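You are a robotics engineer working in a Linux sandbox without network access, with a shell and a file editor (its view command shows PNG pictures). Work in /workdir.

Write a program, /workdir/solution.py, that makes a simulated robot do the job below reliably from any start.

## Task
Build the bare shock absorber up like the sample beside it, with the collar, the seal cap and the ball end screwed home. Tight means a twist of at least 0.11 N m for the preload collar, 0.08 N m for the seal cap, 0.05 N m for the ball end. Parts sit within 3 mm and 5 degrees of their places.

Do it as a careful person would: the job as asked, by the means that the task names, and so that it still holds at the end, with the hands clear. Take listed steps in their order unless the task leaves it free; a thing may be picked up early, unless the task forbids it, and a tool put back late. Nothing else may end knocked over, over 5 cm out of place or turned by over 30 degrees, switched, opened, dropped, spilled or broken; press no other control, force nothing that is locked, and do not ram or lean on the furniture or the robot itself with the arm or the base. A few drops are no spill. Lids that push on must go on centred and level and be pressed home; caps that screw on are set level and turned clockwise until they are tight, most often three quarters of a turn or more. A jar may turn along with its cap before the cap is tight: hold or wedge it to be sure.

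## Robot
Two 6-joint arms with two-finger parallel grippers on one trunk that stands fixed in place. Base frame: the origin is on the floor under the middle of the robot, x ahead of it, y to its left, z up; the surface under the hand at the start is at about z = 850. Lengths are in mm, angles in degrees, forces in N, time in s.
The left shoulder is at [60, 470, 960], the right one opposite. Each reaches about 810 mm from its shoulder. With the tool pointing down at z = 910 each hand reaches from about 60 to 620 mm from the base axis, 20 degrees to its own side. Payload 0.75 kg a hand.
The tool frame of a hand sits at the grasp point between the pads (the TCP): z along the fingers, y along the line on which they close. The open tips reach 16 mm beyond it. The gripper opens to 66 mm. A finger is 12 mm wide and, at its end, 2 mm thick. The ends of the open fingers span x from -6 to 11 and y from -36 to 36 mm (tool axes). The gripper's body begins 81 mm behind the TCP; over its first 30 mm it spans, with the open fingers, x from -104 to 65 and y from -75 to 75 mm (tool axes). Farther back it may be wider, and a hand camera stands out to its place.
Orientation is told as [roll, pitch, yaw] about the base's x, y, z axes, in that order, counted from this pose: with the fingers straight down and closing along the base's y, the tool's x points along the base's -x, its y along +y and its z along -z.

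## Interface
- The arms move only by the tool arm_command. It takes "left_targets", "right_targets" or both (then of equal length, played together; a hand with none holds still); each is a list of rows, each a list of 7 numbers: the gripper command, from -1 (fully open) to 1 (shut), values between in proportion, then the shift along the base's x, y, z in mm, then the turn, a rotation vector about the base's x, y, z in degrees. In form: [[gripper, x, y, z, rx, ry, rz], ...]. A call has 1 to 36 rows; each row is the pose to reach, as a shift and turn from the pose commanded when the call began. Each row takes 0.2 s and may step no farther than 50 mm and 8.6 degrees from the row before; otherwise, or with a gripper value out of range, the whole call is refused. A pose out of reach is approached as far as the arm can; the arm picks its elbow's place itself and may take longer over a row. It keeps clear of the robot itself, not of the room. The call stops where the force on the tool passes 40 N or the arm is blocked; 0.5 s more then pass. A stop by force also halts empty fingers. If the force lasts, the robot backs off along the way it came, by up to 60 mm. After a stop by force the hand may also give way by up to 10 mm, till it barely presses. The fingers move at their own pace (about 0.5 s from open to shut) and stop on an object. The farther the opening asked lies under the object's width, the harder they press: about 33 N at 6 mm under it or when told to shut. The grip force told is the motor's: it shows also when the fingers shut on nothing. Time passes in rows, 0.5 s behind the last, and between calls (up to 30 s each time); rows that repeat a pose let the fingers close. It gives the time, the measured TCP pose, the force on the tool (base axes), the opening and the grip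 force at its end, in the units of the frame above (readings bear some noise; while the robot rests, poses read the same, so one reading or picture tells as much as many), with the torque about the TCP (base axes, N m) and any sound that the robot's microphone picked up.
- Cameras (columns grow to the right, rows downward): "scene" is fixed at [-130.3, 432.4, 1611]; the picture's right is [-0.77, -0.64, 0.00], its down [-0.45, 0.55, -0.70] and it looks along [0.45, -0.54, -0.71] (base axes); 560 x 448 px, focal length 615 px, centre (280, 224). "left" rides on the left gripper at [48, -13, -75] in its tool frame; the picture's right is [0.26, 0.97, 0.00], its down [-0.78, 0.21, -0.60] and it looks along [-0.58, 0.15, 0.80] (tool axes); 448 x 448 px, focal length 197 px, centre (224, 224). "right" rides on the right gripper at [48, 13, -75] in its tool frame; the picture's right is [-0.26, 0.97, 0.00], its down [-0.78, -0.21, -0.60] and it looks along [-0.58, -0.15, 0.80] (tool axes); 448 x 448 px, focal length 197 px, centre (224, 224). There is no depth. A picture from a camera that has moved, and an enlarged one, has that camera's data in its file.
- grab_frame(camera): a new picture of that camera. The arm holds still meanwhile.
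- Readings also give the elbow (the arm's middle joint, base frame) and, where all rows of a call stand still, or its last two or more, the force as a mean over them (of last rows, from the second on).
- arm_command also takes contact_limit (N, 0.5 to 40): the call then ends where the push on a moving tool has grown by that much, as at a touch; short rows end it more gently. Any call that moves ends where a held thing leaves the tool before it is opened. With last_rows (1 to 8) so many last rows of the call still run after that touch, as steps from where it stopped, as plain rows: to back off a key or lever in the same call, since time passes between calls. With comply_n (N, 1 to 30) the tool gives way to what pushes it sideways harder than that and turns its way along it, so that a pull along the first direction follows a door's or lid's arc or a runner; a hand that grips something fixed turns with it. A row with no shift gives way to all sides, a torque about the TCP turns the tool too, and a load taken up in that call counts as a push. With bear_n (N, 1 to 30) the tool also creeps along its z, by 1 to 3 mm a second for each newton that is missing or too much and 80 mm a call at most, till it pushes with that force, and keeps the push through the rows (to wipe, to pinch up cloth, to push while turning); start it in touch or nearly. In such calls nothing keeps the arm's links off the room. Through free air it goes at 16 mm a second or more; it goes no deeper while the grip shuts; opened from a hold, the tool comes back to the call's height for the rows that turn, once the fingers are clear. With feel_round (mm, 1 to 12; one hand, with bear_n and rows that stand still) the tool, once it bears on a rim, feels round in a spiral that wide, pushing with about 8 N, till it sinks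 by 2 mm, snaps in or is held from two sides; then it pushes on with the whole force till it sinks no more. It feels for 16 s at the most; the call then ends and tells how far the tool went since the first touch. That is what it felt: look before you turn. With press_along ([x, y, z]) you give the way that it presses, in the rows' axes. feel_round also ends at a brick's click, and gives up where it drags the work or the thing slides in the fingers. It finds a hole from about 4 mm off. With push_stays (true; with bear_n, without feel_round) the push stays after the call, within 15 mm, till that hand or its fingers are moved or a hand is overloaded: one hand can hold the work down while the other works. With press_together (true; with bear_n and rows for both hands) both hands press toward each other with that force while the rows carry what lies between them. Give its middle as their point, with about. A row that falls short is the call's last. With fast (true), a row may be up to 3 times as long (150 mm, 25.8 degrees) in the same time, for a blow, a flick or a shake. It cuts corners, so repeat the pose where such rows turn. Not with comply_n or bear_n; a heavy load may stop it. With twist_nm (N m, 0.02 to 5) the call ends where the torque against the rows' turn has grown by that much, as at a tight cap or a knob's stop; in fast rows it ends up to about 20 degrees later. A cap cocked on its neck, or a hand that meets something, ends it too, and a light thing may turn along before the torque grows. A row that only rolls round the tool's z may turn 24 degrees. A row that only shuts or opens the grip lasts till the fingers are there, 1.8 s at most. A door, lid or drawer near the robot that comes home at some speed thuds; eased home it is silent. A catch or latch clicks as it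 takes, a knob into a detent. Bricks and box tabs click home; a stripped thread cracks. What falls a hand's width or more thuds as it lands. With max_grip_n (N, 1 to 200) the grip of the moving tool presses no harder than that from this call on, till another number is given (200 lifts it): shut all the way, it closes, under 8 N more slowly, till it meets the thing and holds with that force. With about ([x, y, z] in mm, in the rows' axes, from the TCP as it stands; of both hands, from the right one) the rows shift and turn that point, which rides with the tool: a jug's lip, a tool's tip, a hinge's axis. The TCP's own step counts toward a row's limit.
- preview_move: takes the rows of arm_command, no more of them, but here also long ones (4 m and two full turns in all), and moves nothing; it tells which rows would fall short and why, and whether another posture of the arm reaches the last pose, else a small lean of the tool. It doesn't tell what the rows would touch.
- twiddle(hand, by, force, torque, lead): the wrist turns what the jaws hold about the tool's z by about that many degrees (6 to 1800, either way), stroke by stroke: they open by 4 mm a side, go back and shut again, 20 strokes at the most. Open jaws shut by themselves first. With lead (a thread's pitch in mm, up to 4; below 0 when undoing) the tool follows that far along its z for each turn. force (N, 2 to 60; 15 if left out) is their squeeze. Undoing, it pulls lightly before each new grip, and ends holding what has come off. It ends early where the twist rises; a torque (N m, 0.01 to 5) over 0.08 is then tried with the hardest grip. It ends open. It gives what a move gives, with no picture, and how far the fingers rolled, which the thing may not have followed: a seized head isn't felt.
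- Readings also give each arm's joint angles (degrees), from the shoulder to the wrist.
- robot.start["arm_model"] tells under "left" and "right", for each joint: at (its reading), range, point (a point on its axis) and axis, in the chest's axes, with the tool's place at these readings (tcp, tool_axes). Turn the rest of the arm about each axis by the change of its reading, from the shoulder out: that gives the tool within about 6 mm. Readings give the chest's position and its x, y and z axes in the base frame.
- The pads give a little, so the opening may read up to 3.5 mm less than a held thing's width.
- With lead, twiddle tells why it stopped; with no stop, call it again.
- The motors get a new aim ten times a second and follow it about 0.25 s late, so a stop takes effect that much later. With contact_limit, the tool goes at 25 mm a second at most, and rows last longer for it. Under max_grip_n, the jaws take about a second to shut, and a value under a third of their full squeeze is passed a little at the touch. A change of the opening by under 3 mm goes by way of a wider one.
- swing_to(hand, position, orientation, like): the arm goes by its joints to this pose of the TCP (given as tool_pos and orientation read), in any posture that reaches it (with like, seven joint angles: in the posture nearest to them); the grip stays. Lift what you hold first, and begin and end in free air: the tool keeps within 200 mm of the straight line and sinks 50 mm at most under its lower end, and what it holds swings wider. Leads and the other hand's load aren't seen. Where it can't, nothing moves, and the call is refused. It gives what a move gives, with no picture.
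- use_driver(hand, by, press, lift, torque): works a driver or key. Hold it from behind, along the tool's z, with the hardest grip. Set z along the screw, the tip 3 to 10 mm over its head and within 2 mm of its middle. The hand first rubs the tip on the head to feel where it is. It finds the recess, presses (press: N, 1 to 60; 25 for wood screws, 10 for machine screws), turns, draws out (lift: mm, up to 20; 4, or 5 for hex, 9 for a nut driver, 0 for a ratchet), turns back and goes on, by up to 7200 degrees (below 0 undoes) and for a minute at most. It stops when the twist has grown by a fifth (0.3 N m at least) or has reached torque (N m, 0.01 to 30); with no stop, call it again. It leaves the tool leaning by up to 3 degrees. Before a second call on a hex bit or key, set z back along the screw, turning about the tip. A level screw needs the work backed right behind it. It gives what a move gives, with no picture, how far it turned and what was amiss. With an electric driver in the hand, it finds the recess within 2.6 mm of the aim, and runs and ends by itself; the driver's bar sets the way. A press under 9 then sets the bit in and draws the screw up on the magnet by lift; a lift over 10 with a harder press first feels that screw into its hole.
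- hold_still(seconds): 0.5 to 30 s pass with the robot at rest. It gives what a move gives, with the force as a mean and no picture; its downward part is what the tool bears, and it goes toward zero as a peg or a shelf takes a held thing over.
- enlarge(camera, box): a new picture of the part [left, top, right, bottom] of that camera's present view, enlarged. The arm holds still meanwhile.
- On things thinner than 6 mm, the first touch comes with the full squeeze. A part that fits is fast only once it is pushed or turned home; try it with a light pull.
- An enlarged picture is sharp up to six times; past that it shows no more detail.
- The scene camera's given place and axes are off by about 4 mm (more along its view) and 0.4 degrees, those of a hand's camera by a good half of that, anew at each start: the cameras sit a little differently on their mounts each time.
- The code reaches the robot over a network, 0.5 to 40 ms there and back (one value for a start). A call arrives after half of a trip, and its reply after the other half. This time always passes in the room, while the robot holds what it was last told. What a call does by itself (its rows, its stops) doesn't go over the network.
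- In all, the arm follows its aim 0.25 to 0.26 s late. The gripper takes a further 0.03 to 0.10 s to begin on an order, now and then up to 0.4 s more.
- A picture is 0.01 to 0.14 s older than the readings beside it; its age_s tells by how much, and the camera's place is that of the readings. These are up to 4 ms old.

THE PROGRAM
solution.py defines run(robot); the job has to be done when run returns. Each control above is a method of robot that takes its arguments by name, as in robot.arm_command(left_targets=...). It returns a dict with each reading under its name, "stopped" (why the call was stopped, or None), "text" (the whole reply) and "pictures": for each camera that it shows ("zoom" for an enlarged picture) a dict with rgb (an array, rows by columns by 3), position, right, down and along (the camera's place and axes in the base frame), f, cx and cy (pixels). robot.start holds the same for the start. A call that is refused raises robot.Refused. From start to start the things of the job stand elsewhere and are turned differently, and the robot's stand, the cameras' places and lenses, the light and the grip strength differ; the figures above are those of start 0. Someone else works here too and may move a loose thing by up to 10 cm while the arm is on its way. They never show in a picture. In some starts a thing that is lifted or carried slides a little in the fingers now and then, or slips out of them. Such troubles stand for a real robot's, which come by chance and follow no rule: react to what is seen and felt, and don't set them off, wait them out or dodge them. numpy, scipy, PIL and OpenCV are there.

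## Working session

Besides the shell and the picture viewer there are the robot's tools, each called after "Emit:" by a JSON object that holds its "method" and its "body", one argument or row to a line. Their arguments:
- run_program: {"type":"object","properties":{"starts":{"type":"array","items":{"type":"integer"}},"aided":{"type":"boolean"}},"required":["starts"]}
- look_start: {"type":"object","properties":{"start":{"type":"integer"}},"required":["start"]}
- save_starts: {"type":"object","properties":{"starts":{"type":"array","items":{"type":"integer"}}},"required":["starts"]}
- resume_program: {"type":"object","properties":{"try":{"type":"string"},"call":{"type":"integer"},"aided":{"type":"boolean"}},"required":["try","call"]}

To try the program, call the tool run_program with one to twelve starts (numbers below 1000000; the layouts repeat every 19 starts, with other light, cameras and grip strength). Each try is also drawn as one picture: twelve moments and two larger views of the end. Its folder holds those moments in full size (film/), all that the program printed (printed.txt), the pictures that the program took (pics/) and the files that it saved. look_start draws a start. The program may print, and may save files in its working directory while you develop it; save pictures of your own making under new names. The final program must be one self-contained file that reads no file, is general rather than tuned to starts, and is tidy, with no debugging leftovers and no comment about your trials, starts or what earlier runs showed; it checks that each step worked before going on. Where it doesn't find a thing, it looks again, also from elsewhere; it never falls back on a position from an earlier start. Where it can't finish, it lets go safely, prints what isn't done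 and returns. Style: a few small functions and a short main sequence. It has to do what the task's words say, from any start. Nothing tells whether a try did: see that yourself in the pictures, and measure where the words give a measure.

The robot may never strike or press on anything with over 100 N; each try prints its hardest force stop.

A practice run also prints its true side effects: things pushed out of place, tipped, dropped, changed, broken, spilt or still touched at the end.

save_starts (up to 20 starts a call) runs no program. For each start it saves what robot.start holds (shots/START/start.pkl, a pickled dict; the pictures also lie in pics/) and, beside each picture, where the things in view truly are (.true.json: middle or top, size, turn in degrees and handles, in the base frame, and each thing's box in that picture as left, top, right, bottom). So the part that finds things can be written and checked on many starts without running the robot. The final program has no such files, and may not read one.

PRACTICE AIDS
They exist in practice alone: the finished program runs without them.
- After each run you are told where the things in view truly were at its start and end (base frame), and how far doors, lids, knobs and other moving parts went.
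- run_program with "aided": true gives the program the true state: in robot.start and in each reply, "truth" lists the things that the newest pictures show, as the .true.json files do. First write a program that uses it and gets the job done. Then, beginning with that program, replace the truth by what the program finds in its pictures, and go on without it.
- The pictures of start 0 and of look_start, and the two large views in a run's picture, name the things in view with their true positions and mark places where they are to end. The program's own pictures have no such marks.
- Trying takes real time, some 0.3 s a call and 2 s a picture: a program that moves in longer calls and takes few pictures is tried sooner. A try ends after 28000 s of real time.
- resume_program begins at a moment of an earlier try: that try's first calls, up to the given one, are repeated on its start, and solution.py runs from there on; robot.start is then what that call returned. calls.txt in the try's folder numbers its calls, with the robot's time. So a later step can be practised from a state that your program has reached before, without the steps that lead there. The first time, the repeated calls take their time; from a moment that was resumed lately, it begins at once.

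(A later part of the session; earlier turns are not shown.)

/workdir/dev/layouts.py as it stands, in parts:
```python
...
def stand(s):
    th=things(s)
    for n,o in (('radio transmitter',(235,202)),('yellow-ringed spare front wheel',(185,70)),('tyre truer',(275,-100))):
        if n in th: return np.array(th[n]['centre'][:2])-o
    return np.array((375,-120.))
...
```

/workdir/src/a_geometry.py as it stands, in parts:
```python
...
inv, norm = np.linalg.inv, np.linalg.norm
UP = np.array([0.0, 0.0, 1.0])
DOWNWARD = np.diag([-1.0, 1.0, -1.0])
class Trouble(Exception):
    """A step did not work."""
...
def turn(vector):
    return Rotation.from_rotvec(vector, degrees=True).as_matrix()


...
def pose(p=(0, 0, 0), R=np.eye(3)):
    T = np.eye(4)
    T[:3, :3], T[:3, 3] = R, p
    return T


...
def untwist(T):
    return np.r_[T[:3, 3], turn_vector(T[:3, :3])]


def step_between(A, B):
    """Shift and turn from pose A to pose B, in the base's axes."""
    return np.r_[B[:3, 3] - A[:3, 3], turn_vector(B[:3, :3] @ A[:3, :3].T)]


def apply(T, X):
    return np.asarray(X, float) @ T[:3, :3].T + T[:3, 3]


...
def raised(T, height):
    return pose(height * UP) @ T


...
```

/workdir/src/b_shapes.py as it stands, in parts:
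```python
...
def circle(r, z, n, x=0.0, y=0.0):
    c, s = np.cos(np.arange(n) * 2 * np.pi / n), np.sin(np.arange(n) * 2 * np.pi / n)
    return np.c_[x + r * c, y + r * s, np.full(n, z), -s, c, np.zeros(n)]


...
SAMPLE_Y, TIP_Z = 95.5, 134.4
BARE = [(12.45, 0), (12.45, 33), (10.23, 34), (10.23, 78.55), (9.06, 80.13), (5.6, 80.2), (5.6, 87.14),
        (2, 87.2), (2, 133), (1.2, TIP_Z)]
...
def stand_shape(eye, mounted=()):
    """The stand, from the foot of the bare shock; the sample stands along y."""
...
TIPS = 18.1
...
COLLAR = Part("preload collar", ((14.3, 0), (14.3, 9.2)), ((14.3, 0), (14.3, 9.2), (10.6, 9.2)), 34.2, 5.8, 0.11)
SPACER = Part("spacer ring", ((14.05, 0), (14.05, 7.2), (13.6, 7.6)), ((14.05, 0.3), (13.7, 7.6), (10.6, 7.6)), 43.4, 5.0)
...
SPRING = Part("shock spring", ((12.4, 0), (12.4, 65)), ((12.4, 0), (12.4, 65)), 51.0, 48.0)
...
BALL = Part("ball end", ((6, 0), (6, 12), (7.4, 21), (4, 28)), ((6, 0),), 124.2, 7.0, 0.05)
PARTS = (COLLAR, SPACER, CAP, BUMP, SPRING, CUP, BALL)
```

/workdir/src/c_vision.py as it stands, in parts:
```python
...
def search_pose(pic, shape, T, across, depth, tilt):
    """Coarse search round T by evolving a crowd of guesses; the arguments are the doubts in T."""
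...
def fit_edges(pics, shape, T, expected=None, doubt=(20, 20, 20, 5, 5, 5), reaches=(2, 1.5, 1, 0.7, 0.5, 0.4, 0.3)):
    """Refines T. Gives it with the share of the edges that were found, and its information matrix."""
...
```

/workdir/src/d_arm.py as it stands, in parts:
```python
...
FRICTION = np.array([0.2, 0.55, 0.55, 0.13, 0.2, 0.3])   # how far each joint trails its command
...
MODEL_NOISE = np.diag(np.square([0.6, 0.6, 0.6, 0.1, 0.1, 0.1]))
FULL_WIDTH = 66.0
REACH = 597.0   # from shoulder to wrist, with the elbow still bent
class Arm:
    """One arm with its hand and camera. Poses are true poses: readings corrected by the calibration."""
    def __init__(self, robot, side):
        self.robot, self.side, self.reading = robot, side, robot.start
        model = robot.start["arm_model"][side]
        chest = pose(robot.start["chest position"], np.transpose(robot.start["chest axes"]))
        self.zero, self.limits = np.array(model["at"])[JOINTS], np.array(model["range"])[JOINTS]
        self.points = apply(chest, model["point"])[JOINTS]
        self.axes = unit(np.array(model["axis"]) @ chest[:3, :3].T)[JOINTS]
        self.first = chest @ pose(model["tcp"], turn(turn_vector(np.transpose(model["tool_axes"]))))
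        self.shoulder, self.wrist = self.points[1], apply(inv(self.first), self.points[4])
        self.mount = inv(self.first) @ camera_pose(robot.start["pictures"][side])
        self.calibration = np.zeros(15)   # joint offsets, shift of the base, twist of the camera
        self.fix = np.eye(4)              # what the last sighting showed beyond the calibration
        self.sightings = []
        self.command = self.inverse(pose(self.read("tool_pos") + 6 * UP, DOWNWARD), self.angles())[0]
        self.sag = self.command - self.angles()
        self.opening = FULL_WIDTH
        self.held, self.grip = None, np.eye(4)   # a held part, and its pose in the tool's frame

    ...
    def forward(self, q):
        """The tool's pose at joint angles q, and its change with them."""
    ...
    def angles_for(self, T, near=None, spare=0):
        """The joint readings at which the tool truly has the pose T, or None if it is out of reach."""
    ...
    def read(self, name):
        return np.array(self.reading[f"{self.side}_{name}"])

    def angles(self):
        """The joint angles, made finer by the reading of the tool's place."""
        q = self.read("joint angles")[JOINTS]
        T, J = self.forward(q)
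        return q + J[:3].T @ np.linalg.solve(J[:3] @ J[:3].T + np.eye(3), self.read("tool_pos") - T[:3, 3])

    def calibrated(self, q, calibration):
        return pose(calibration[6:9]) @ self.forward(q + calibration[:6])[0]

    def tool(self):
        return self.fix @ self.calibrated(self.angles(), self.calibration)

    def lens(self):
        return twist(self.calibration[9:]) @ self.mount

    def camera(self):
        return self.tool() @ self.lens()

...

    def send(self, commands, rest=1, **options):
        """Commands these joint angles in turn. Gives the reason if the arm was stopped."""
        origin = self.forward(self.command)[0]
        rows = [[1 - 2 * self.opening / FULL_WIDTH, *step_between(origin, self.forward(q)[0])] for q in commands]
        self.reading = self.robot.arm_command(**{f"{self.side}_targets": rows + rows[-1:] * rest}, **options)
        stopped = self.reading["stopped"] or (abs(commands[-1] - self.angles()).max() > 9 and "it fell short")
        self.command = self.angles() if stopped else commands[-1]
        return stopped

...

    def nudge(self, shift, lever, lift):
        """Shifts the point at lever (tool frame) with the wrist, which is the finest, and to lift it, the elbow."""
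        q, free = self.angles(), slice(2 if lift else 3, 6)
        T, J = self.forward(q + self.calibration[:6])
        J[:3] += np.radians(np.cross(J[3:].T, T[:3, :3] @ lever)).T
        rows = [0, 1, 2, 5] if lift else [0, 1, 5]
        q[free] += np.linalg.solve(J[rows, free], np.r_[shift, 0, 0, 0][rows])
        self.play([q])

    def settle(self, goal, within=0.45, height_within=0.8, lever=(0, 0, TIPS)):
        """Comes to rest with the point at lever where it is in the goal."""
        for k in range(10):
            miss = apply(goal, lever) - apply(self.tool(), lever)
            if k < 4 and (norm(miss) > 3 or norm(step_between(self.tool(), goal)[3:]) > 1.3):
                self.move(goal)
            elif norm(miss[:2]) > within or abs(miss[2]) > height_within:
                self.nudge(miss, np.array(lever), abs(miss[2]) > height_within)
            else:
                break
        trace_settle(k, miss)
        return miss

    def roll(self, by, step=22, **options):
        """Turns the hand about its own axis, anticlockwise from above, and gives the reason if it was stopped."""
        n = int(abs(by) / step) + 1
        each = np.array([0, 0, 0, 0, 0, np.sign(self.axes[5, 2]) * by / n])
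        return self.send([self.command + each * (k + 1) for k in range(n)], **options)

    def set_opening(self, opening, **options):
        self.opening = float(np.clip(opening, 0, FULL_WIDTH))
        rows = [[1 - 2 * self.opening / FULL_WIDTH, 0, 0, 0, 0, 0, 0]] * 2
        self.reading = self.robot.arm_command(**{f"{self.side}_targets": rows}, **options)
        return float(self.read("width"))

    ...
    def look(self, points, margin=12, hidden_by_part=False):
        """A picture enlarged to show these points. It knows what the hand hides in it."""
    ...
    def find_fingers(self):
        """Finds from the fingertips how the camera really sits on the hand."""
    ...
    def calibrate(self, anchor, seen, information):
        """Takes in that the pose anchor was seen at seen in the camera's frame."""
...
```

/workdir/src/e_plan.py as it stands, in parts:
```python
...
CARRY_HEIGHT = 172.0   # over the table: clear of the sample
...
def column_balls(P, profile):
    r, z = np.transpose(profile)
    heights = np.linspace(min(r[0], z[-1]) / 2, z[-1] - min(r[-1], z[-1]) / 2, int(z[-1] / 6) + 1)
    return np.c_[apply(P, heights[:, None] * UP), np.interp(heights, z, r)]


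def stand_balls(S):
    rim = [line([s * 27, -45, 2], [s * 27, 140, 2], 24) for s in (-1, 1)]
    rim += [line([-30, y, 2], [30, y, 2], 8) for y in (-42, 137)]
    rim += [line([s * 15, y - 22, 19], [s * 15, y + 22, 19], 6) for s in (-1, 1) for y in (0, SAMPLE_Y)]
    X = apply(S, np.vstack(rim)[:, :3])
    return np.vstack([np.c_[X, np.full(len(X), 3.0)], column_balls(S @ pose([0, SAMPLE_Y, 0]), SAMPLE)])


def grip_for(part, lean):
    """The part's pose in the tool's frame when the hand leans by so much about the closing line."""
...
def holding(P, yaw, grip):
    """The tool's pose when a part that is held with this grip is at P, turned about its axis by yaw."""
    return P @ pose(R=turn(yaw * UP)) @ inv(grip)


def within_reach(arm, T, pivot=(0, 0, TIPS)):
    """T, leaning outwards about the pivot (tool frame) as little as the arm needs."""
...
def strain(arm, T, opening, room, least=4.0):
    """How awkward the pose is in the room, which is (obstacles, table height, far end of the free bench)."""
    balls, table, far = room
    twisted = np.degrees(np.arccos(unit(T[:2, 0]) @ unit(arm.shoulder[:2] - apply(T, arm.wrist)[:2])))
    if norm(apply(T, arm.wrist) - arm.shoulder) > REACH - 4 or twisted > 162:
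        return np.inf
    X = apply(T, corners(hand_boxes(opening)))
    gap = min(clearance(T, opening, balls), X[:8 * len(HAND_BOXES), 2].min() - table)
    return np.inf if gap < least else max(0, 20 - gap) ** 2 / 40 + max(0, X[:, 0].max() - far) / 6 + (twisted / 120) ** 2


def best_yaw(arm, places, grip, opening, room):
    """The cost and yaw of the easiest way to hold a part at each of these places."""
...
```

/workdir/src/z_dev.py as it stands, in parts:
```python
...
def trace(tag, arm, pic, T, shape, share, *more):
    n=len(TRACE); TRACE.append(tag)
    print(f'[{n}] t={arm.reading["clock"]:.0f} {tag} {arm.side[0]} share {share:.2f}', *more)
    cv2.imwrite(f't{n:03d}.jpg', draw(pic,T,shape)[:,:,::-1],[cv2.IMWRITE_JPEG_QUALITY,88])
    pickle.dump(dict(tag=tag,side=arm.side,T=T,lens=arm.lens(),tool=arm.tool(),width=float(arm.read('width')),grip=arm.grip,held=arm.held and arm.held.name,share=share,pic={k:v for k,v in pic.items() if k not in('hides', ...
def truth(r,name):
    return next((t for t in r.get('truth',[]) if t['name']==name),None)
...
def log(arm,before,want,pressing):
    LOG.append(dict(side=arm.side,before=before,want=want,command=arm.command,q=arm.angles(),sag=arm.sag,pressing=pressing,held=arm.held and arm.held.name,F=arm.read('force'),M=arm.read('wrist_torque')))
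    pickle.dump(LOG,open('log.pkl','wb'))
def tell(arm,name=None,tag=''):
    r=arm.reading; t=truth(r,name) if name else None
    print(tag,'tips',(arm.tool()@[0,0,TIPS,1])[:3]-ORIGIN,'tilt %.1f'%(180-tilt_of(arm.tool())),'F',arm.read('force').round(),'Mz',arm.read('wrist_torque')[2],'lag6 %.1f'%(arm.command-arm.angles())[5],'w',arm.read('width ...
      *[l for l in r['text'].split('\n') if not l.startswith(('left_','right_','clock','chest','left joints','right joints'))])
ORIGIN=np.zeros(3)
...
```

```bash
cd /workdir; python3 - <<'E'
s=open('src/d_arm.py').read()
a=s.index('    def send('); b=s.index('    def nudge(')
s=s[:a]+'''    def send(self, commands, turn_limit=8.0, **options):
        """Commands these joint angles in turn, in rows that are short enough."""
        rows, last = [], self.command
        for q in commands:
            step = step_between(self.forward(last)[0], self.forward(q)[0])
            n = int(max(norm(step[:3]) / 46, norm(step[3:]) / turn_limit, abs(q - last).max() / 23)) + 1
            rows, last = rows + [last + (q - last) * (k + 1) / n for k in range(n)], q
        for piece in np.array_split(rows + rows[-1:], len(rows) // 36 + 1):
            origin, gripper = self.forward(self.command)[0], 1 - 2 * self.opening / FULL_WIDTH
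            targets = [[gripper, *step_between(origin, self.forward(q)[0])] for q in piece]
            self.reading = self.robot.arm_command(**{f"{self.side}_targets": targets}, **options)
            self.command = piece[-1]
            if self.reading["stopped"] or abs(self.command - self.angles()).max() > 9:
                self.command = self.angles()
                raise Trouble(f"the {self.side} arm was stopped: {self.reading['stopped'] or 'it fell short'}")

    def play(self, path, touching=False):
        """Goes through these joint angles, each joint's command leading by its sag and friction."""
        before, commands = self.angles(), []
        lag = np.clip(self.command - self.sag - before, -FRICTION, FRICTION)
        for a, b in zip([before, *path], path):
            lag = np.where(abs(b - a) > 0.02, np.sign(b - a) * FRICTION, lag)
            commands.append(b + self.sag + lag)
        self.send(commands)
        log(self, before, path, touching)
        if not touching:
            lag = self.command - self.sag - self.angles()
            self.sag = self.sag + lag - np.clip(lag, -FRICTION, FRICTION)

    def path_to(self, goal, pace, q0):
        """Joint angles along a straight line from q0 to the pose, pace mm apart."""
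        T0, q1 = self.pose_at(q0), self.angles_for(goal)
        if q1 is None:
            raise Trouble(f"the {self.side} arm does not reach {goal[:3, 3].round()}")
        way = goal[:3, 3] - T0[:3, 3]
        turning = max(norm(step_between(T0, goal)[3:]), abs((q1 - q0)[5]) - abs((q1 - q0)[0]))
        n, path = int(max(norm(way) / pace, turning / 6)) + 1, []
        for t in np.arange(1, n + 1) / n:
            t = t - 0.25 * np.sin(2 * np.pi * t) / (2 * np.pi)
            near = q0 + t * (q1 - q0)
            q = self.angles_for(pose(T0[:3, 3] + t * way, self.pose_at(near)[:3, :3]), near, spare=-5)
            path.append(near if q is None else q)
        return path

    def move(self, *goals, pace=35, touching=False):
        """Goes straight from pose to pose."""
        path = [self.angles()]
        for goal in goals:
            path += self.path_to(goal, pace, path[-1]) + [self.angles_for(goal)] * (goal is not goals[-1])
        self.play(path[1:], touching)

'''+s[b:]
s=s.replace('''    def tool(self):
        return self.fix @ self.calibrated(self.angles(), self.calibration)
''','''    def pose_at(self, q):
        return self.fix @ self.calibrated(q, self.calibration)

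    def tool(self):
        return self.pose_at(self.angles())
''')
a=s.index('    def roll('); b=s.index('    def set_opening(')
s=s[:a]+'''    def roll(self, by, step=23.0):
        """Turns the hand about its own axis, anticlockwise from above."""
        self.send([self.command + [0, 0, 0, 0, 0, np.sign(self.axes[5, 2]) * by]], step)

    def press(self, force):
        """Leans down on what the hand touches, by about this force beyond the joints' friction."""
        q, down = self.angles(), -self.forward(self.angles())[1][2]
        lead = np.sign(down) * FRICTION + force * down / STIFFNESS
        self.send([np.where([0, 1, 1, 0, 0, 0], q + self.sag + lead, self.command)])

'''+s[b:]
s=s.replace("FULL_WIDTH = 66.0","STIFFNESS = 75.0   # of shoulder and elbow, in N mm for each square degree\nFULL_WIDTH = 66.0")
s=s.replace("within=0.45, height_within=0.8","within=0.55, height_within=0.8")
open('src/d_arm.py','w').write(s)
s=open('src/e_plan.py').read()
s=s.replace("max(0, X[:, 0].max() - far) / 6","max(0, X[:, 0].max() - far) ** 2 / 150")
open('src/e_plan.py','w').write(s)
E
cat > src/f_bench.py <<'E'
# ---------------------------------------------------------------- the bench

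class Bench:
    """What is known of the bench: where the stand and the loose parts are, and what is mounted."""

    def __init__(self, robot):
        self.robot = robot
        self.arms = [Arm(robot, "left"), Arm(robot, "right")]
        self.stand, self.loose, self.mounted = None, {}, []
        self.far = 0.0   # the bench is known to be free up to this x

    @property
    def table(self):
        return self.stand[2, 3]

    def room(self, part, mounting=False):
        """The obstacles to the hand while it takes this part from the table, or mounts it."""
        balls = [stand_balls(self.stand)] + [column_balls(P, p.profile) for p, P in self.loose.items() if p is not part]
        if mounting:
            balls.append(column_balls(self.stand, BARE)[-8:] - [0, 0, 0, 9])
        else:
            balls += [column_balls(self.stand, BARE)] + [column_balls(raised(self.stand, p.seat), p.profile) for p in self.mounted]
        return np.vstack(balls), self.table, self.far

    def aloft(self, arm, T):
        """T raised until the fingers and what they hold are over everything."""
        lowest = min(apply(T, [0, 0, TIPS])[2], (T @ arm.grip)[2, 3] if arm.held else np.inf)
        return within_reach(arm, raised(T, max(0, self.table + CARRY_HEIGHT - lowest)))

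    def travel(self, arm, T):
        """Brings the hand over T by way of the carrying height, with the other arm out of the way."""
        for other in self.arms:
            if other is not arm and not other.parked:
                self.park(other)
        arm.parked = False
        arm.move(self.aloft(arm, arm.tool()), self.aloft(arm, T))

    def park(self, arm):
        home = pose(arm.shoulder + [220, 0, 200], DOWNWARD)
        arm.move(self.aloft(arm, arm.tool()), home)
        arm.parked = True
E
sed -i 's/        self.opening = FULL_WIDTH$/        self.opening, self.parked = FULL_WIDTH, False/' src/d_arm.py
cat > src/g_see.py <<'E'
def sight_stand(bench,arm,doubt=(4,4,1)):
    S=bench.stand; shape=lambda eye:stand_shape(eye,bench.mounted)
    pic=arm.look(apply(S,[[-32,-47,0],[32,-47,0],[-32,142,0],[32,142,0],[0,0,140],[0,95,150]]),hidden_by_part=True)
    E=inv(arm.camera())@S; T=search_pose(pic,shape,E,*doubt); T,share,H=fit_edges([pic],shape,T)
    trace('stand',arm,pic,T,shape,share,untwist(inv(E@pose(134*UP))@T@pose(134*UP)))
    if share>.5:
        A=np.eye(6); A[:3,3:]=np.radians(134*np.array([[0,-1,0],[1,0,0],[0,0,0]]))
        arm.calibrate(S@pose(134*UP),T@pose(134*UP),A.T@H@A)
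def see_part(arm,part,P,doubt):
    pic=arm.look(apply(P,np.vstack([circle(part.radius+doubt,z,8) for z in (0,part.height)])[:,:3]),4)
    E=inv(arm.camera())@P
    if part in (SPRING,BALL): T,share=E,0
    else: T=search_pose(pic,part.shape,E,doubt/2,1,.3); T,share,H=fit_edges([pic],part.shape,T,E,(5,5,.3,.2,.2,.1))
    trace('table '+part.name,arm,pic,T,part.shape,share,untwist(inv(E)@T)); return pose([*(arm.camera()@T)[:2,3],P[2,3]])
def see_held(arm,part):
    pic=arm.look(apply(arm.tool()@arm.grip,np.vstack([circle(part.radius+2,z,8) for z in (0,part.height)])[:,:3]),4)
    E=inv(arm.lens())@arm.grip
    if part in (SPRING,BALL): T,share=E,0
    else: T=search_pose(pic,part.shape,E,1,1,1); T,share,H=fit_edges([pic],part.shape,T,E,(1,1,.3,.2,.5,.1),(1,.7,.5,.4,.3,.2,.2)); arm.grip=arm.lens()@T
    trace('held '+part.name,arm,pic,T,part.shape,share,untwist(inv(E)@T),'grip',arm.grip[:3,3],arm.grip[:3,2]*57.3)
def see_mounted(bench,arm,part):
    P=raised(bench.stand,part.seat); pic=arm.look(apply(P,np.vstack([circle(part.radius+4,z,8) for z in (-4,part.height+8)])[:,:3]),4)
    trace('mounted '+part.name,arm,pic,inv(arm.camera())@P,part.shape,0)
def prepare(bench,arm):
    if arm.sightings: return
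    S=bench.stand; way=S[:2,3]-arm.shoulder[:2]; yaw=np.degrees(np.arctan2(way[1],way[0]))
    for k,(d,dy) in enumerate((([-20,50,250],0),([-10,0,175],-50),([-20,60,175],60))):
        bench.travel(arm,pose(S[:3,3]+d+TIPS*UP,turn((yaw/2+dy)*UP)@DOWNWARD))
        if k==0: arm.find_fingers()
        sight_stand(bench,arm,(18,10,3) if k==0 else (4,4,1))
    print('cal',arm.calibration)
def survey(bench):
    th={t['name']:t for t in bench.robot.start['truth']}
    bench.stand=pose([*(np.array(th['radio transmitter']['centre'][:2])-[235,202] if 'radio transmitter' in th else (325,-270)),850]); ORIGIN[:]=bench.stand[:3,3]
    bench.loose={p:pose([*th[p.name]['centre'][:2],850]) for p in PARTS}; bench.far=max(P[0,3] for P in bench.loose.values())+25
E
cat > src/h_job.py <<'E'
# ---------------------------------------------------------------- the job

LEANS = (0, 8, -8, 16, -16, 24, -24, 32, -32)
THREAD = 3.0   # how far a screwed part goes down its thread


def gates(part):
    """The heights at which the part has to be aimed on its way down."""
    return {COLLAR: (TIP_Z + 3, 82.5), SPACER: (TIP_Z + 3, 82.5), SPRING: (TIP_Z + 3, 94.0)}.get(part, (TIP_Z + 2.5,))


def mounting_yaw(bench, arm, part, grip):
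    places = [raised(bench.stand, z) for z in (gates(part)[-1] + 2, part.seat + THREAD)]
    return best_yaw(arm, places, grip, 2 * part.radius + 9, bench.room(part, mounting=True))


def choose_grasp(bench, part):
    """The arm, yaw and grip to take the part with, and whether it can be mounted from that grasp."""
    options, room = [], bench.room(part)
    for arm in bench.arms:
        for lean in LEANS:
            grip = grip_for(part, lean)
            cost, yaw = best_yaw(arm, [bench.loose[part]], grip, 2 * part.radius + 16, room)
            if cost < np.inf:
                cost += (lean / 10) ** 2 + 3 * (not arm.sightings)
                options += [(cost + mounting_yaw(bench, arm, part, grip)[0], arm, yaw, grip, True),
                            (cost + 12, arm, yaw, grip, False)]
    if not options:
        raise Trouble(f"no hand gets at the {part.name}")
    best = min(options, key=lambda option: option[0]); print('GRASP',part.name,best[0],best[1].side,best[2],np.degrees(np.arcsin(best[3][0,2])),best[4])
    return best[1:]


def take(bench, arm, part, yaw, grip):
    arm.opening = 2 * part.radius + 16
    T = holding(bench.loose[part], yaw, grip)
    bench.travel(arm, T)
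    trace('scan',arm,arm.robot.grab_frame(camera=arm.side)['pictures'][arm.side],inv(arm.camera())@bench.loose[part],part.shape,0)
    arm.move(within_reach(arm, raised(T, part.height - part.hold + 25)))
    P = see_part(arm, part, bench.loose[part], 6)
    T = holding(P, yaw, grip)
    arm.move(raised(T, 6), pace=12)
    arm.settle(T, 0.8, 0.7)
    width = arm.set_opening(0, max_grip_n=200); tell(arm,part.name,'shut')
    if not 2 * part.radius - 5 < width < 2 * part.radius + 2:
        raise Trouble(f"the fingers missed the {part.name}")
    arm.held, arm.grip = part, inv(arm.tool()) @ P @ pose(R=turn(yaw * UP))
    arm.grip[1, 3] = 0
    del bench.loose[part]


def put_down(bench, arm, part):
    """Sets the held part on a free spot near the stand, from where it is easily taken."""
    options, room = [], bench.room(part)
    for x in (-90, -45, 0, 45):
        for y in range(-190, 300, 40):
            P = pose(apply(bench.stand, [x, y, 0]))
            gap = (norm(room[0][:, :2] - P[:2, 3], axis=1) - room[0][:, 3]).min()
            if gap > part.radius + 30:
                builder = min(bench.arms, key=lambda a: norm(a.shoulder - bench.stand[:3, 3]))
                cost, yaw = best_yaw(arm, [P], arm.grip, 2 * part.radius + 12, room)
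                again = min(best_yaw(builder, [P], grip_for(part, lean), 2 * part.radius + 16, room)[0] for lean in (0, 16))
                options.append((cost + 2 * again + norm(P[:2, 3] - arm.tool()[:2, 3]) / 100, yaw, P))
    cost, yaw, P = min(options, key=lambda option: option[0])
    T = holding(P, yaw, arm.grip)
    bench.travel(arm, T)
    arm.move(raised(T, 8)); arm.settle(raised(T, 3), 2, 1.5)
    arm.move(raised(T, -0.5), pace=2, touching=True)
    arm.set_opening(2 * part.radius + 12)
    arm.held, bench.loose[part] = None, P


def put_on(bench, arm, part):
    cost, yaw = mounting_yaw(bench, arm, part, arm.grip)

    def at(z):
        return within_reach(arm, holding(raised(bench.stand, z), yaw, arm.grip), arm.grip[:3, 3])
    bench.travel(arm, at(gates(part)[0]))
    sight_stand(bench, arm)
    see_held(arm, part)
    for gate in gates(part):
        arm.move(at(gate + 5), pace=12)
        if gate == gates(part)[-1]: arm.settle(at(gate), lever=arm.grip[:3, 3])
    arm.move(at(gate - 9), pace=2, touching=True); tell(arm,part.name,'through')
    see_held(arm, part)
    low = part.seat + (THREAD + 0.5 if part.tight else 0.5)
    arm.move(at(low + 4), pace=6, touching=True)
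    arm.move(at(low), pace=2, touching=True); tell(arm,part.name,'low %.1f'%((arm.tool()@arm.grip)[2,3]-850))
    arm.set_opening(2 * part.radius + 9); tell(arm,part.name,'open')
    arm.held = None


def stroke_plan(bench, arm, part):
    """The least lean, and the yaws from and to which the hand can turn the part with it."""
    P, room = raised(bench.stand, part.seat + THREAD), bench.room(part, mounting=True)
    for lean in range(0, 30, 3):
        grip, runs = grip_for(part, lean), [[]]
        way = P[:2, 3] - arm.shoulder[:2]
        for yaw in np.degrees(np.arctan2(way[1], way[0])) + np.arange(155, -160, -5):
            if strain(arm, holding(P, yaw, grip), 2 * part.radius + 9, room, 2.0) < np.inf:
                runs[-1].append(yaw)
            else:
                runs.append([])
        longest = max(runs, key=len)
        if len(longest) > 16:
            return lean, longest[0], longest[-1]
    raise Trouble(f"the {arm.side} arm cannot turn the {part.name}")


def screw(bench, arm, part):
    lean, first, last = stroke_plan(bench, arm, part); print('STROKES',lean,first,last)
    grip, wide, turned = grip_for(part, lean), 2 * part.radius + 9, 0
    def at(yaw, z):
        return holding(raised(bench.stand, max(z, 37.4)), yaw, grip)
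    def turn_to(a, b, z):
        if lean == 0: arm.roll(b - a)
        else: arm.play([arm.angles_for(at(yaw, z)) for yaw in np.linspace(a, b, int(abs(b - a) / 7) + 2)[1:]], touching=True)
    z = part.seat + THREAD
    arm.move(at(first, z))
    while turned < 1700:
        arm.settle(at(first, z), 0.8, 0.7)
        arm.set_opening(0, max_grip_n=14); tell(arm,part.name,'shut')
        if lean == 0: arm.press(1.5)
        stops = np.linspace(first, last, int((first - last) / 75) + 2)
        for a, b in zip(stops, stops[1:]):
            turn_to(a, b, z); turned += a - b; tell(arm,part.name,'turned %d'%turned)
            t = truth(arm.reading, part.name)
            if turned > 700 and t and t['yaw'] == seen: break
            seen = t and t['yaw']
        else:
            arm.set_opening(wide); z = part.seat + max(0, THREAD - turned / 360); turn_to(last, first, z); continue
        arm.set_opening(wide); turn_to(b, first, z); arm.settle(at(first, z), 0.8, 0.7); arm.set_opening(0, max_grip_n=200)
        for by in (1,1,1,2,3,6,12):
            arm.roll(-by); tell(arm,part.name,'tight')
        break
    arm.set_opening(wide)


def run(robot):
    bench = Bench(robot); survey(bench)
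    for part in PARTS:
        while True:
            arm, yaw, grip, direct = choose_grasp(bench, part)
            if not arm.sightings: prepare(bench, arm); continue
            take(bench, arm, part, yaw, grip)
            if direct: break
            put_down(bench, arm, part)
        put_on(bench, arm, part)
        if part.tight: screw(bench, arm, part)
        bench.mounted.append(part)
        bench.travel(arm, pose(bench.stand[:3,3]+[-30,0,150],DOWNWARD)); sight_stand(bench,arm); see_mounted(bench,arm,part); tell(arm,part.name,'DONE')
E
cat > mk.sh <<'E'
#!/bin/bash
cd /workdir; cat src/a_geometry.py src/b_shapes.py src/c_vision.py src/d_arm.py src/e_plan.py src/f_bench.py src/g_see.py src/h_job.py src/z_dev.py "$@" > solution.py; python3 -c "import solution"
E
./mk.sh
```

```text
(no output)
```

Emit:
{"method": "run_program", "body": {
  "starts": [2,9,5],
  "aided": true
}}

```text
start 2: the program crashed; ended at 350 s after 259 calls; force stops 0; side effects: sh spring is still touched; picture: runs/013_start2/film.png
truly, at the start (base frame, mm): bump stop middle [258.0, -80.0, 855.0], turned 163.0 degrees; spacer ring middle [257.0, 258.0, 854.0], turned 47.0 degrees; shock spring middle [430.0, 165.0, 882.0], turned -54.0 degrees; spring cup middle [347.0, 25.0, 856.0], turned -132.0 degrees; preload collar middle [346.0, -62.0, 854.0], turned -23.0 degrees; seal cap middle [350.0, 365.0, 856.0], turned 43.0 degrees; ball end middle [227.0, -26.0, 864.0], turned -144.0 degrees; steering wheel middle [516.0, 306.0, 1002.0], turned to 0.0 degrees (shut 0.0, open 35.0); steering trim knob middle [557.0, 318.0, 1043.0], turned to -0.0 degrees (shut -90.0, open 90.0); transmitter power switch middle [557.0, 367.0, 1042.0], slid to 0.0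 (shut 0.0, open 8.0); yellow-ringed spare front wheel middle [510.0, 200.0, 867.0], turned -90.0 degrees; truing lever middle [576.0, 53.0, 1005.0], turned to -0.0 degrees (shut 0.0, open 28.0); radio transmitter middle [560.0, 332.0, 966.0], turned -90.0 degrees; truer switch middle [544.0, 104.0, 890.0], slid to 0.0 (shut 0.0, open 12.0); sanding block middle [540.0, -165.0, 865.0], turned 0.0 degrees; truer arbor middle [583.0, 30.0, 920.0], turned to -0.0 degrees (shut 0.0, open 360.0)
truly, at the end (base frame, mm): bump stop middle [325.0, 130.0, 947.0], turned -178.0 degrees; spacer ring middle [325.0, 130.0, 897.0], turned -23.0 degrees; shock spring middle [430.0, 164.0, 883.0], turned -54.0 degrees; spring cup middle [347.0, 25.0, 856.0], turned -132.0 degrees; preload collar middle [325.0, 130.0, 889.0], turned -17.0 degrees; seal cap middle [325.0, 130.0, 936.0], turned 40.0 degrees; ball end middle [227.0, -26.0, 864.0], turned -144.0 degrees; yellow-ringed spare front wheel middle [510.0, 200.0, 867.0], turned -90.0 degrees; truer switch middle [544.0, 104.0, 890.0], slid to 0.0 (shut 0.0, open 12.0); steering wheel middle [516.0, 306.0, 1002.0], turned to 0.0 degrees (shut 0.0, open 35.0); truer arbor middle [583.0, 30.0, 920.0], turned to -0.0 degrees (shut 0.0, open 360.0); truing lever middle [576.0, 53.0, 1005.0], turned to -0.0 degrees (shut 0.0, open 28.0); radio transmitter middle [560.0, 332.0, 966.0], turned -90.0 degrees; tyre truer middle [600.0, 30.0, 910.0], turned -90.0 degrees; steering trim knob middle [557.0, 318.0, 1043.0], turned to -0.0 degrees (shut -90.0, open 90.0); transmitter power switch middle [557.0, 367.0, 1042.0], slid to 0.0 (shut 0.0, open 8.0)
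truly, parts that move: steering wheel turns from 0 (shut) to 35 (open) degrees: 0 at the start, 0 to 0 on the way, 0 at the end; steering trim knob turns from -90 (shut) to 90 (open) degrees: -0 at the start, -0 to -0 on the way, -0 at the end; transmitter power switch slides from 0 (shut) to 8 (open) mm: 0 at the start, 0 to 0 on the way, 0 at the end; truing lever turns from 0 (shut) to 28 (open) degrees: -0 at the start, -0 to -0 on the way, -0 at the end; truer switch slides from 0 (shut) to 12 (open) mm: 0 at the start, 0 to 0 on the way, 0 at the end; truer arbor turns from 0 (shut) to 360 (open) degrees: -0 at the start, -0 to -0 on the way, -0 at the end; throttle trigger turns from 0 (shut) to 24 (open) degrees: -0 at the start, -0 to -0 on the way, -0 at the end
 bump stop l share 0.86 [ 0.28 -1.04  0.24  0.01  0.06 -0.  ]
  settle 4 [0.21 0.26 0.62]
shut tips [ -66.34 -212.94    2.43] tilt 7.7 F [-2.  4.  3.] Mz 0.1 lag6 -0.0 w 12.3 33.3 ([258.0, -80.0, 855.0], 163.0, 0)
[27] t=323 stand l share 0.89 [ 0.01  0.   -0.16 -0.01  0.04 -0.03]
[28] t=323 held bump stop l share 0.76 [-0.09  0.01  0.09  0.03  0.13 -0.  ] grip [ 2.3   0.01 20.14] [ -7.79  -0.31 -56.77]
  settle 2 [-0.5   0.11  0.26]
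through tips [  1.02  -1.68 127.79] tilt 8.0 F [ 2. -1.  3.] Mz -0.08 lag6 0.6 w 12.3 33.2 ([325.0, 130.0, 980.0], -177.0, 0)
[29] t=329 held bump stop l share 0.76 [-0.03 -0.    0.04  0.02  0.03  0.  ] grip [ 2.33  0.01 20.1 ] [ -7.82  -0.33 -56.76]
low 92.0 tips [ 1.29 -1.85 94.34] tilt 8.0 F [ 1. -2.  9.] Mz 0.0 lag6 0.6 w 12.3 32.8 ([325.0, 130.0, 947.0], -177.0, 0)
open tips [-0.21 -0.29 90.24] tilt 7.4 F [1. 0. 2.] Mz -0.03 lag6 0.6 w 23.2 0.0 ([325.0, 130.0, 947.0], -178.0, 0)
[30] t=336 stand l share 0.86 [ 0.02 -0.04  0.22 -0.01 -0.04 -0.02]
[31] t=336 mounted bump stop l share 0.00
DONE tips [-30.81   0.14 168.51] tilt 0.3 F [-3.  4. -3.] Mz -0.08 lag6 0.6 w 23.2 0.0 ([325.0, 130.0, 947.0], -178.0, 0)
GRASP shock spring 10.545523115400774 left -140 23.999999999999993 True
[32] t=343 scan l share 0.00
[33] t=345 table shock spring l share 0.00 [ 0.  0.  0.  0. -0.  0.]
  settle 3 [-0.27  0.37  0.22]
shut tips [104.07  33.43  43.17] tilt 23.9 F [ 2. -4.  6.] Mz -0.02 lag6 0.7 w 23.5 32.9 ([430.0, 164.0, 883.0], -54.0, 0)
Traceback (most recent call last):
  File "solution.py", line 838, in run
    put_on(bench, arm, part)
    ~~~~~~^^^^^^^^^^^^^^^^^^
  File "solution.py", line 768, in put_on
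    bench.travel(arm, at(gates(part)[0]))
    ~~~~~~~~~~~~^^^^^^^^^^^^^^^^^^^^^^^^^
  File "solution.py", line 650, in travel
    arm.move(self.aloft(arm, arm.tool()), self.aloft(arm, T))
    ~~~~~~~~^^^^^^^^^^^^^^^^^^^^^^^^^^^^^^^^^^^^^^^^^^^^^^^^^
  File "solution.py", line 441, in move
    path += self.path_to(goal, pace, path[-1]) + [self.angles_for(goal)] * (goal is not goals[-1])
            ~~~~~~~~~~~~^^^^^^^^^^^^^^^^^^^^^^
  File "solution.py", line 426, in path_to
    raise Trouble(f"the {self.side} arm does not reach {goal[:3, 3].round()}")
<run_path>.Trouble: the left arm does not reach [ 329.  123. 1082.]

start 9: the program ran to its end; ended at 611 s after 450 calls; force stops 0; side effects: none; picture: runs/013_start9/film.png
truly, at the start (base frame, mm): bump stop middle [397.0, 284.0, 855.0], turned -76.0 degrees; spacer ring middle [484.0, 315.0, 854.0], turned 92.0 degrees; shock spring middle [283.0, 75.0, 882.0], turned 12.0 degrees; spring cup middle [349.0, 255.0, 856.0], turned 106.0 degrees; preload collar middle [475.0, 200.0, 854.0], turned -85.0 degrees; seal cap middle [438.0, 96.0, 856.0], turned -163.0 degrees; ball end middle [296.0, 145.0, 864.0], turned 4.0 degrees; transmitter power switch middle [607.0, 317.0, 1042.0], slid to 0.0 (shut 0.0, open 8.0); steering wheel middle [566.0, 256.0, 1002.0], turned to 0.0 degrees (shut 0.0, open 35.0); steering trim knob middle [607.0, 268.0, 1043.0], turned to -0.0 degrees (shut -90.0, open 90.0); throttle trigger middle [610.0, 309.0, 951.0], turned to -0.0 degrees (shut 0.0, open 24.0); radio transmitter middle [610.0, 282.0, 966.0], turned -90.0 degrees; charging lead plug middle [565.0, 577.0, 853.0], turned 0.0 degrees; red charging lead middle [623.0, 485.0, 853.0]; black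 charging lead middle [626.0, 492.0, 854.0]; yellow-ringed spare front wheel middle [560.0, 150.0, 867.0], turned -90.0 degrees
truly, at the end (base frame, mm): bump stop middle [375.0, 80.0, 947.0], turned -144.0 degrees; spacer ring middle [375.0, 80.0, 897.0], turned -139.0 degrees; shock spring middle [375.0, 80.0, 933.0], turned 12.0 degrees; spring cup middle [375.0, 80.0, 968.0], turned 176.0 degrees; preload collar middle [375.0, 80.0, 888.0], turned -15.0 degrees; seal cap middle [375.0, 80.0, 936.0], turned -97.0 degrees; ball end middle [375.0, 80.0, 988.0], turned 19.0 degrees; yellow-ringed spare front wheel middle [560.0, 150.0, 867.0], turned -90.0 degrees; steering wheel middle [566.0, 256.0, 1002.0], turned to 0.0 degrees (shut 0.0, open 35.0); truing lever middle [626.0, 3.0, 1005.0], turned to -0.0 degrees (shut 0.0, open 28.0); steering trim knob middle [607.0, 268.0, 1043.0], turned to -0.0 degrees (shut -90.0, open 90.0); truer arbor middle [633.0, -20.0, 920.0], turned to -0.0 degrees (shut 0.0, open 360.0); radio transmitter middle [610.0, 282.0, 966.0], turned -90.0 degrees; transmitter power switch middle [607.0, 317.0, 1042.0], slid to 0.0 (shut 0.0, open 8.0); tyre truer middle [650.0, -20.0, 910.0], turned -90.0 degrees; white-ringed spare front wheel middle [750.0, 160.0, 867.0], turned -90.0 degrees
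truly, parts that move: transmitter power switch slides from 0 (shut) to 8 (open) mm: 0 at the start, 0 to 0 on the way, 0 at the end; steering wheel turns from 0 (shut) to 35 (open) degrees: 0 at the start, 0 to 0 on the way, 0 at the end; steering trim knob turns from -90 (shut) to 90 (open) degrees: -0 at the start, -0 to -0 on the way, -0 at the end; throttle trigger turns from 0 (shut) to 24 (open) degrees: -0 at the start, -0 to -0 on the way, -0 at the end; truing lever turns from 0 (shut) to 28 (open) degrees: -0 at the start, -0 to -0 on the way, -0 at the end; truer arbor turns from 0 (shut) to 360 (open) degrees: -0 at the start, -0 to -0 on the way, -0 at the end; truer switch slides from 0 (shut) to 12 (open) mm: 0 at the start, 0 to 0 on the way, 0 at the end
 -0.05 lag6 0.4 w 11.1 13.3 ([375.0, 80.0, 989.0], -103.0, 0)
turned 992 tips [  0.67   0.29 130.72] tilt 0.4 F [-4.  3.  0.] Mz 0.12 lag6 -0.2 w 11.1 13.3 ([375.0, 80.0, 989.0], -165.0, 0)
turned 1054 tips [  0.6   -0.37 130.63] tilt 0.6 F [ 3. -3.  5.] Mz 0.08 lag6 -0.4 w 11.1 13.6 ([375.0, 80.0, 989.0], 133.0, 0)
turned 1116 tips [  0.3   -0.67 130.45] tilt 0.6 F [ 2. -2.  5.] Mz 0.08 lag6 -0.4 w 11.1 13.9 ([375.0, 80.0, 988.0], 71.0, 0)
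turned 1178 tips [ -0.25  -0.55 130.12] tilt 0.4 F [ 4. -6.  8.] Mz 0.07 lag6 -0.2 w 11.2 13.7 ([375.0, 80.0, 988.0], 9.0, 0)
turned 1240 tips [ -0.23   0.11 130.24] tilt 0.4 F [-2.  3.  0.] Mz 0.11 lag6 -0.1 w 11.2 14.0 ([375.0, 80.0, 988.0], -53.0, 0)
  settle 9 [-0.18 -0.02 -1.54]
shut tips [  0.2   -0.06 126.88] tilt 0.5 F [ 2. -1.  2.] Mz -0.06 lag6 0.4 w 11.2 14.3 ([375.0, 80.0, 988.0], -53.0, 0)
turned 1302 tips [  0.4   -0.06 126.77] tilt 0.5 F [ 3. -5.  7.] Mz 0.09 lag6 -0.4 w 11.2 14.1 ([375.0, 80.0, 988.0], -114.0, 0)
turned 1364 tips [  0.41  -0.19 126.68] tilt 0.5 F [ 2. -2.  2.] Mz 0.11 lag6 -0.3 w 11.2 14.6 ([375.0, 80.0, 988.0], -176.0, 0)
turned 1426 tips [  0.3   -0.3  126.46] tilt 0.5 F [ 3. -3.  5.] Mz 0.07 lag6 -0.4 w 11.2 14.1 ([375.0, 80.0, 988.0], 122.0, 0)
turned 1488 tips [  1.62   0.85 126.48] tilt 0.5 F [ 4. -4.  6.] Mz 0.13 lag6 -0.5 w 10.6 12.1 ([375.0, 80.0, 988.0], 83.0, 0)
turned 1550 tips [  2.13  -0.78 126.18] tilt 0.8 F [ 7. -8.  6.] Mz 0.15 lag6 -0.5 w 10.8 13.2 ([375.0, 80.0, 988.0], 30.0, 0)
  settle 9 [0.92 0.69 1.02]
shut tips [  0.2    0.16 130.48] tilt 0.2 F [-4.  4.  0.] Mz 0.08 lag6 0.1 w 11.5 13.4 ([375.0, 80.0, 988.0], 31.0, 0)
turned 1612 tips [  1.49   0.88 128.36] tilt 0.5 F [-0. -0.  5.] Mz 0.07 lag6 -0.2 w 11.1 12.4 ([375.0, 80.0, 988.0], 29.0, 0)
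turned 1674 tips [  1.81  -0.91 127.82] tilt 0.4 F [-2.  1.  0.] Mz 0.21 lag6 -0.5 w 10.8 11.7 ([375.0, 80.0, 988.0], 28.0, 0)
turned 1736 tips [  0.38  -0.52 127.3 ] tilt 0.2 F [ 4. -5.  6.] Mz 0.15 lag6 -0.6 w 11.2 13.2 ([375.0, 80.0, 988.0], 22.0, 0)
turned 1798 tips [  0.69   0.02 127.12] tilt 0.3 F [ 1. -3.  5.] Mz 0.14 lag6 -0.5 w 11.2 12.7 ([375.0, 80.0, 988.0], 21.0, 0)
turned 1860 tips [  4.64  -1.86 127.11] tilt 1.0 F [ 3. -4.  2.] Mz 0.13 lag6 -0.3 w 10.4 12.6 ([375.0, 80.0, 988.0], 19.0, 0)
[51] t=610 stand l share 0.81 [ 0.29 -0.31 -0.5   0.21 -0.05 -0.  ]
[52] t=610 mounted ball end l share 0.00
DONE tips [-29.     1.24 170.35] tilt 0.3 F [ 7. -9.  3.] Mz 0.09 lag6 0.0 w 24.4 0.1 ([375.0, 80.0, 988.0], 19.0, 0)

start 5: the program crashed; ended at 50 s after 33 calls; force stops 0; side effects: none; picture: runs/013_start5/film.png
truly, at the start (base frame, mm): bump stop middle [370.0, 137.0, 855.0], turned 58.0 degrees; spacer ring middle [515.0, 176.0, 854.0], turned -62.0 degrees; shock spring middle [461.0, -78.0, 882.0], turned -45.0 degrees; spring cup middle [358.0, 342.0, 856.0], turned 78.0 degrees; preload collar middle [553.0, 18.0, 854.0], turned 127.0 degrees; seal cap middle [505.0, 222.0, 856.0], turned -178.0 degrees; ball end middle [349.0, 15.0, 864.0], turned -39.0 degrees; steering wheel middle [616.0, 206.0, 1002.0], turned to 0.0 degrees (shut 0.0, open 35.0); steering trim knob middle [657.0, 218.0, 1043.0], turned to -0.0 degrees (shut -90.0, open 90.0); truing lever middle [675.0, -47.0, 1005.0], turned to -0.0 degrees (shut 0.0, open 28.0); yellow-ringed spare front wheel middle [610.0, 100.0, 867.0], turned -90.0 degrees; radio transmitter middle [660.0, 232.0, 966.0], turned -90.0 degrees
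truly, at the end (base frame, mm): spacer ring middle [515.0, 176.0, 854.0], turned -62.0 degrees; shock spring middle [461.0, -78.0, 882.0], turned -45.0 degrees; spring cup middle [358.0, 342.0, 856.0], turned 78.0 degrees; preload collar middle [425.0, 30.0, 892.0], turned 151.0 degrees; seal cap middle [505.0, 222.0, 856.0], turned -178.0 degrees; ball end middle [349.0, 15.0, 864.0], turned -39.0 degrees; yellow-ringed spare front wheel middle [610.0, 100.0, 867.0], turned -90.0 degrees; truer switch middle [644.0, 4.0, 890.0], slid to 0.0 (shut 0.0, open 12.0); truer arbor middle [683.0, -70.0, 920.0], turned to -0.0 degrees (shut 0.0, open 360.0); truing lever middle [675.0, -47.0, 1005.0], turned to -0.0 degrees (shut 0.0, open 28.0); steering wheel middle [616.0, 206.0, 1002.0], turned to 0.0 degrees (shut 0.0, open 35.0); tyre truer middle [700.0, -70.0, 910.0], turned -90.0 degrees; radio transmitter middle [660.0, 232.0, 966.0], turned -90.0 degrees; sanding block middle [640.0, -265.0, 865.0], turned 0.0 degrees; dusting brush middle [720.0, -200.0, 858.0], turned 0.0 degrees; white-ringed spare front wheel middle [800.0, 110.0, 867.0], turned -90.0 degrees
truly, parts that move: steering wheel turns from 0 (shut) to 35 (open) degrees: 0 at the start, 0 to 0 on the way, 0 at the end; steering trim knob turns from -90 (shut) to 90 (open) degrees: -0 at the start, -0 to -0 on the way, -0 at the end; truing lever turns from 0 (shut) to 28 (open) degrees: -0 at the start, -0 to -0 on the way, -0 at the end; truer arbor turns from 0 (shut) to 360 (open) degrees: -0 at the start, -0 to -0 on the way, -0 at the end; truer switch slides from 0 (shut) to 12 (open) mm: 0 at the start, 0 to 0 on the way, 0 at the end
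1.19 -1.87 -0.   -0.    0.02]
[1] t=6 stand l share 0.91 [-0.44  3.16 -3.42  0.44  0.82 -1.75]
[2] t=10 stand l share 0.91 [-0.17 -0.73  0.83 -0.09 -0.01 -0.1 ]
[3] t=15 stand l share 0.91 [-0.67  0.62 -0.42 -0.03  0.06  0.03]
cal [-0.02 -0.04 -0.22 -0.78 -0.6   1.49 -6.17 -2.81  0.31  0.18 -0.28 -0.05  0.08  0.04 -0.02]
GRASP preload collar 16.14903208943012 left -30 -31.999999999999993 True
[4] t=20 scan l share 0.00
[5] t=22 table preload collar l share 0.62 [ 2.04 -1.29  0.31  0.01 -0.04 -0.  ]
  settle 1 [-0.39 -0.33 -0.02]
shut tips [134.87 -14.87   6.64] tilt 32.6 F [ 3. -2.  6.] Mz -0.05 lag6 0.2 w 27.6 27.2 ([554.0, 18.0, 855.0], 126.0, 1)
[6] t=29 stand l share 0.93 [ 1.77  0.24  1.21  0.01 -0.07  0.13]
[7] t=29 held preload collar l share 0.39 [-0.69 -0.21 -0.23  0.05  0.5  -0.  ] grip [ 8.47 -0.21 20.83] [-31.27   0.24 -48.01]
  settle 4 [ 0.12  0.52 -0.76]
through tips [ 5.5  -0.82 82.99] tilt 33.3 F [-1.  0.  4.] Mz -0.03 lag6 0.8 w 27.2 27.3 ([426.0, 30.0, 930.0], 150.0, 5)
[8] t=38 held preload collar l share 0.28 [ 0.67 -0.19  0.11  0.05  0.03 -0.  ] grip [ 7.85 -0.4  21.1 ] [-31.3    0.18 -48.  ]
low 38.0 tips [ 4.85 -0.58 44.83] tilt 33.3 F [ 1. -4.  8.] Mz 0.01 lag6 0.1 w 27.2 26.1 ([425.0, 30.0, 892.0], 151.0, 0)
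open tips [ 4.56 -0.02 44.93] tilt 33.3 F [-2.  4. -0.] Mz -0.03 lag6 0.1 w 37.2 0.0 ([425.0, 30.0, 892.0], 151.0, 0)
STROKES 0 64.67208179227599 -205.327918207724
Traceback (most recent call last):
  File "solution.py", line 839, in run
    if part.tight: screw(bench, arm, part)
                   ~~~~~^^^^^^^^^^^^^^^^^^
  File "solution.py", line 811, in screw
    arm.settle(at(first, z), 0.8, 0.7)
    ~~~~~~~~~~^^^^^^^^^^^^^^^^^^^^^^^^
  File "solution.py", line 458, in settle
    self.move(goal)
    ~~~~~~~~~^^^^^^
  File "solution.py", line 442, in move
    self.play(path[1:], touching)
    ~~~~~~~~~^^^^^^^^^^^^^^^^^^^^
  File "solution.py", line 416, in play
    self.send(commands)
    ~~~~~~~~~^^^^^^^^^^
  File "solution.py", line 407, in send
    raise Trouble(f"the {self.side} arm was stopped: {self.reading['stopped'] or 'it fell short'}")
<run_path>.Trouble: the left arm was stopped: stopped in row 2 (left hand): the arm was blocked (hand on something outside); the commanded pose is now the measured one
```

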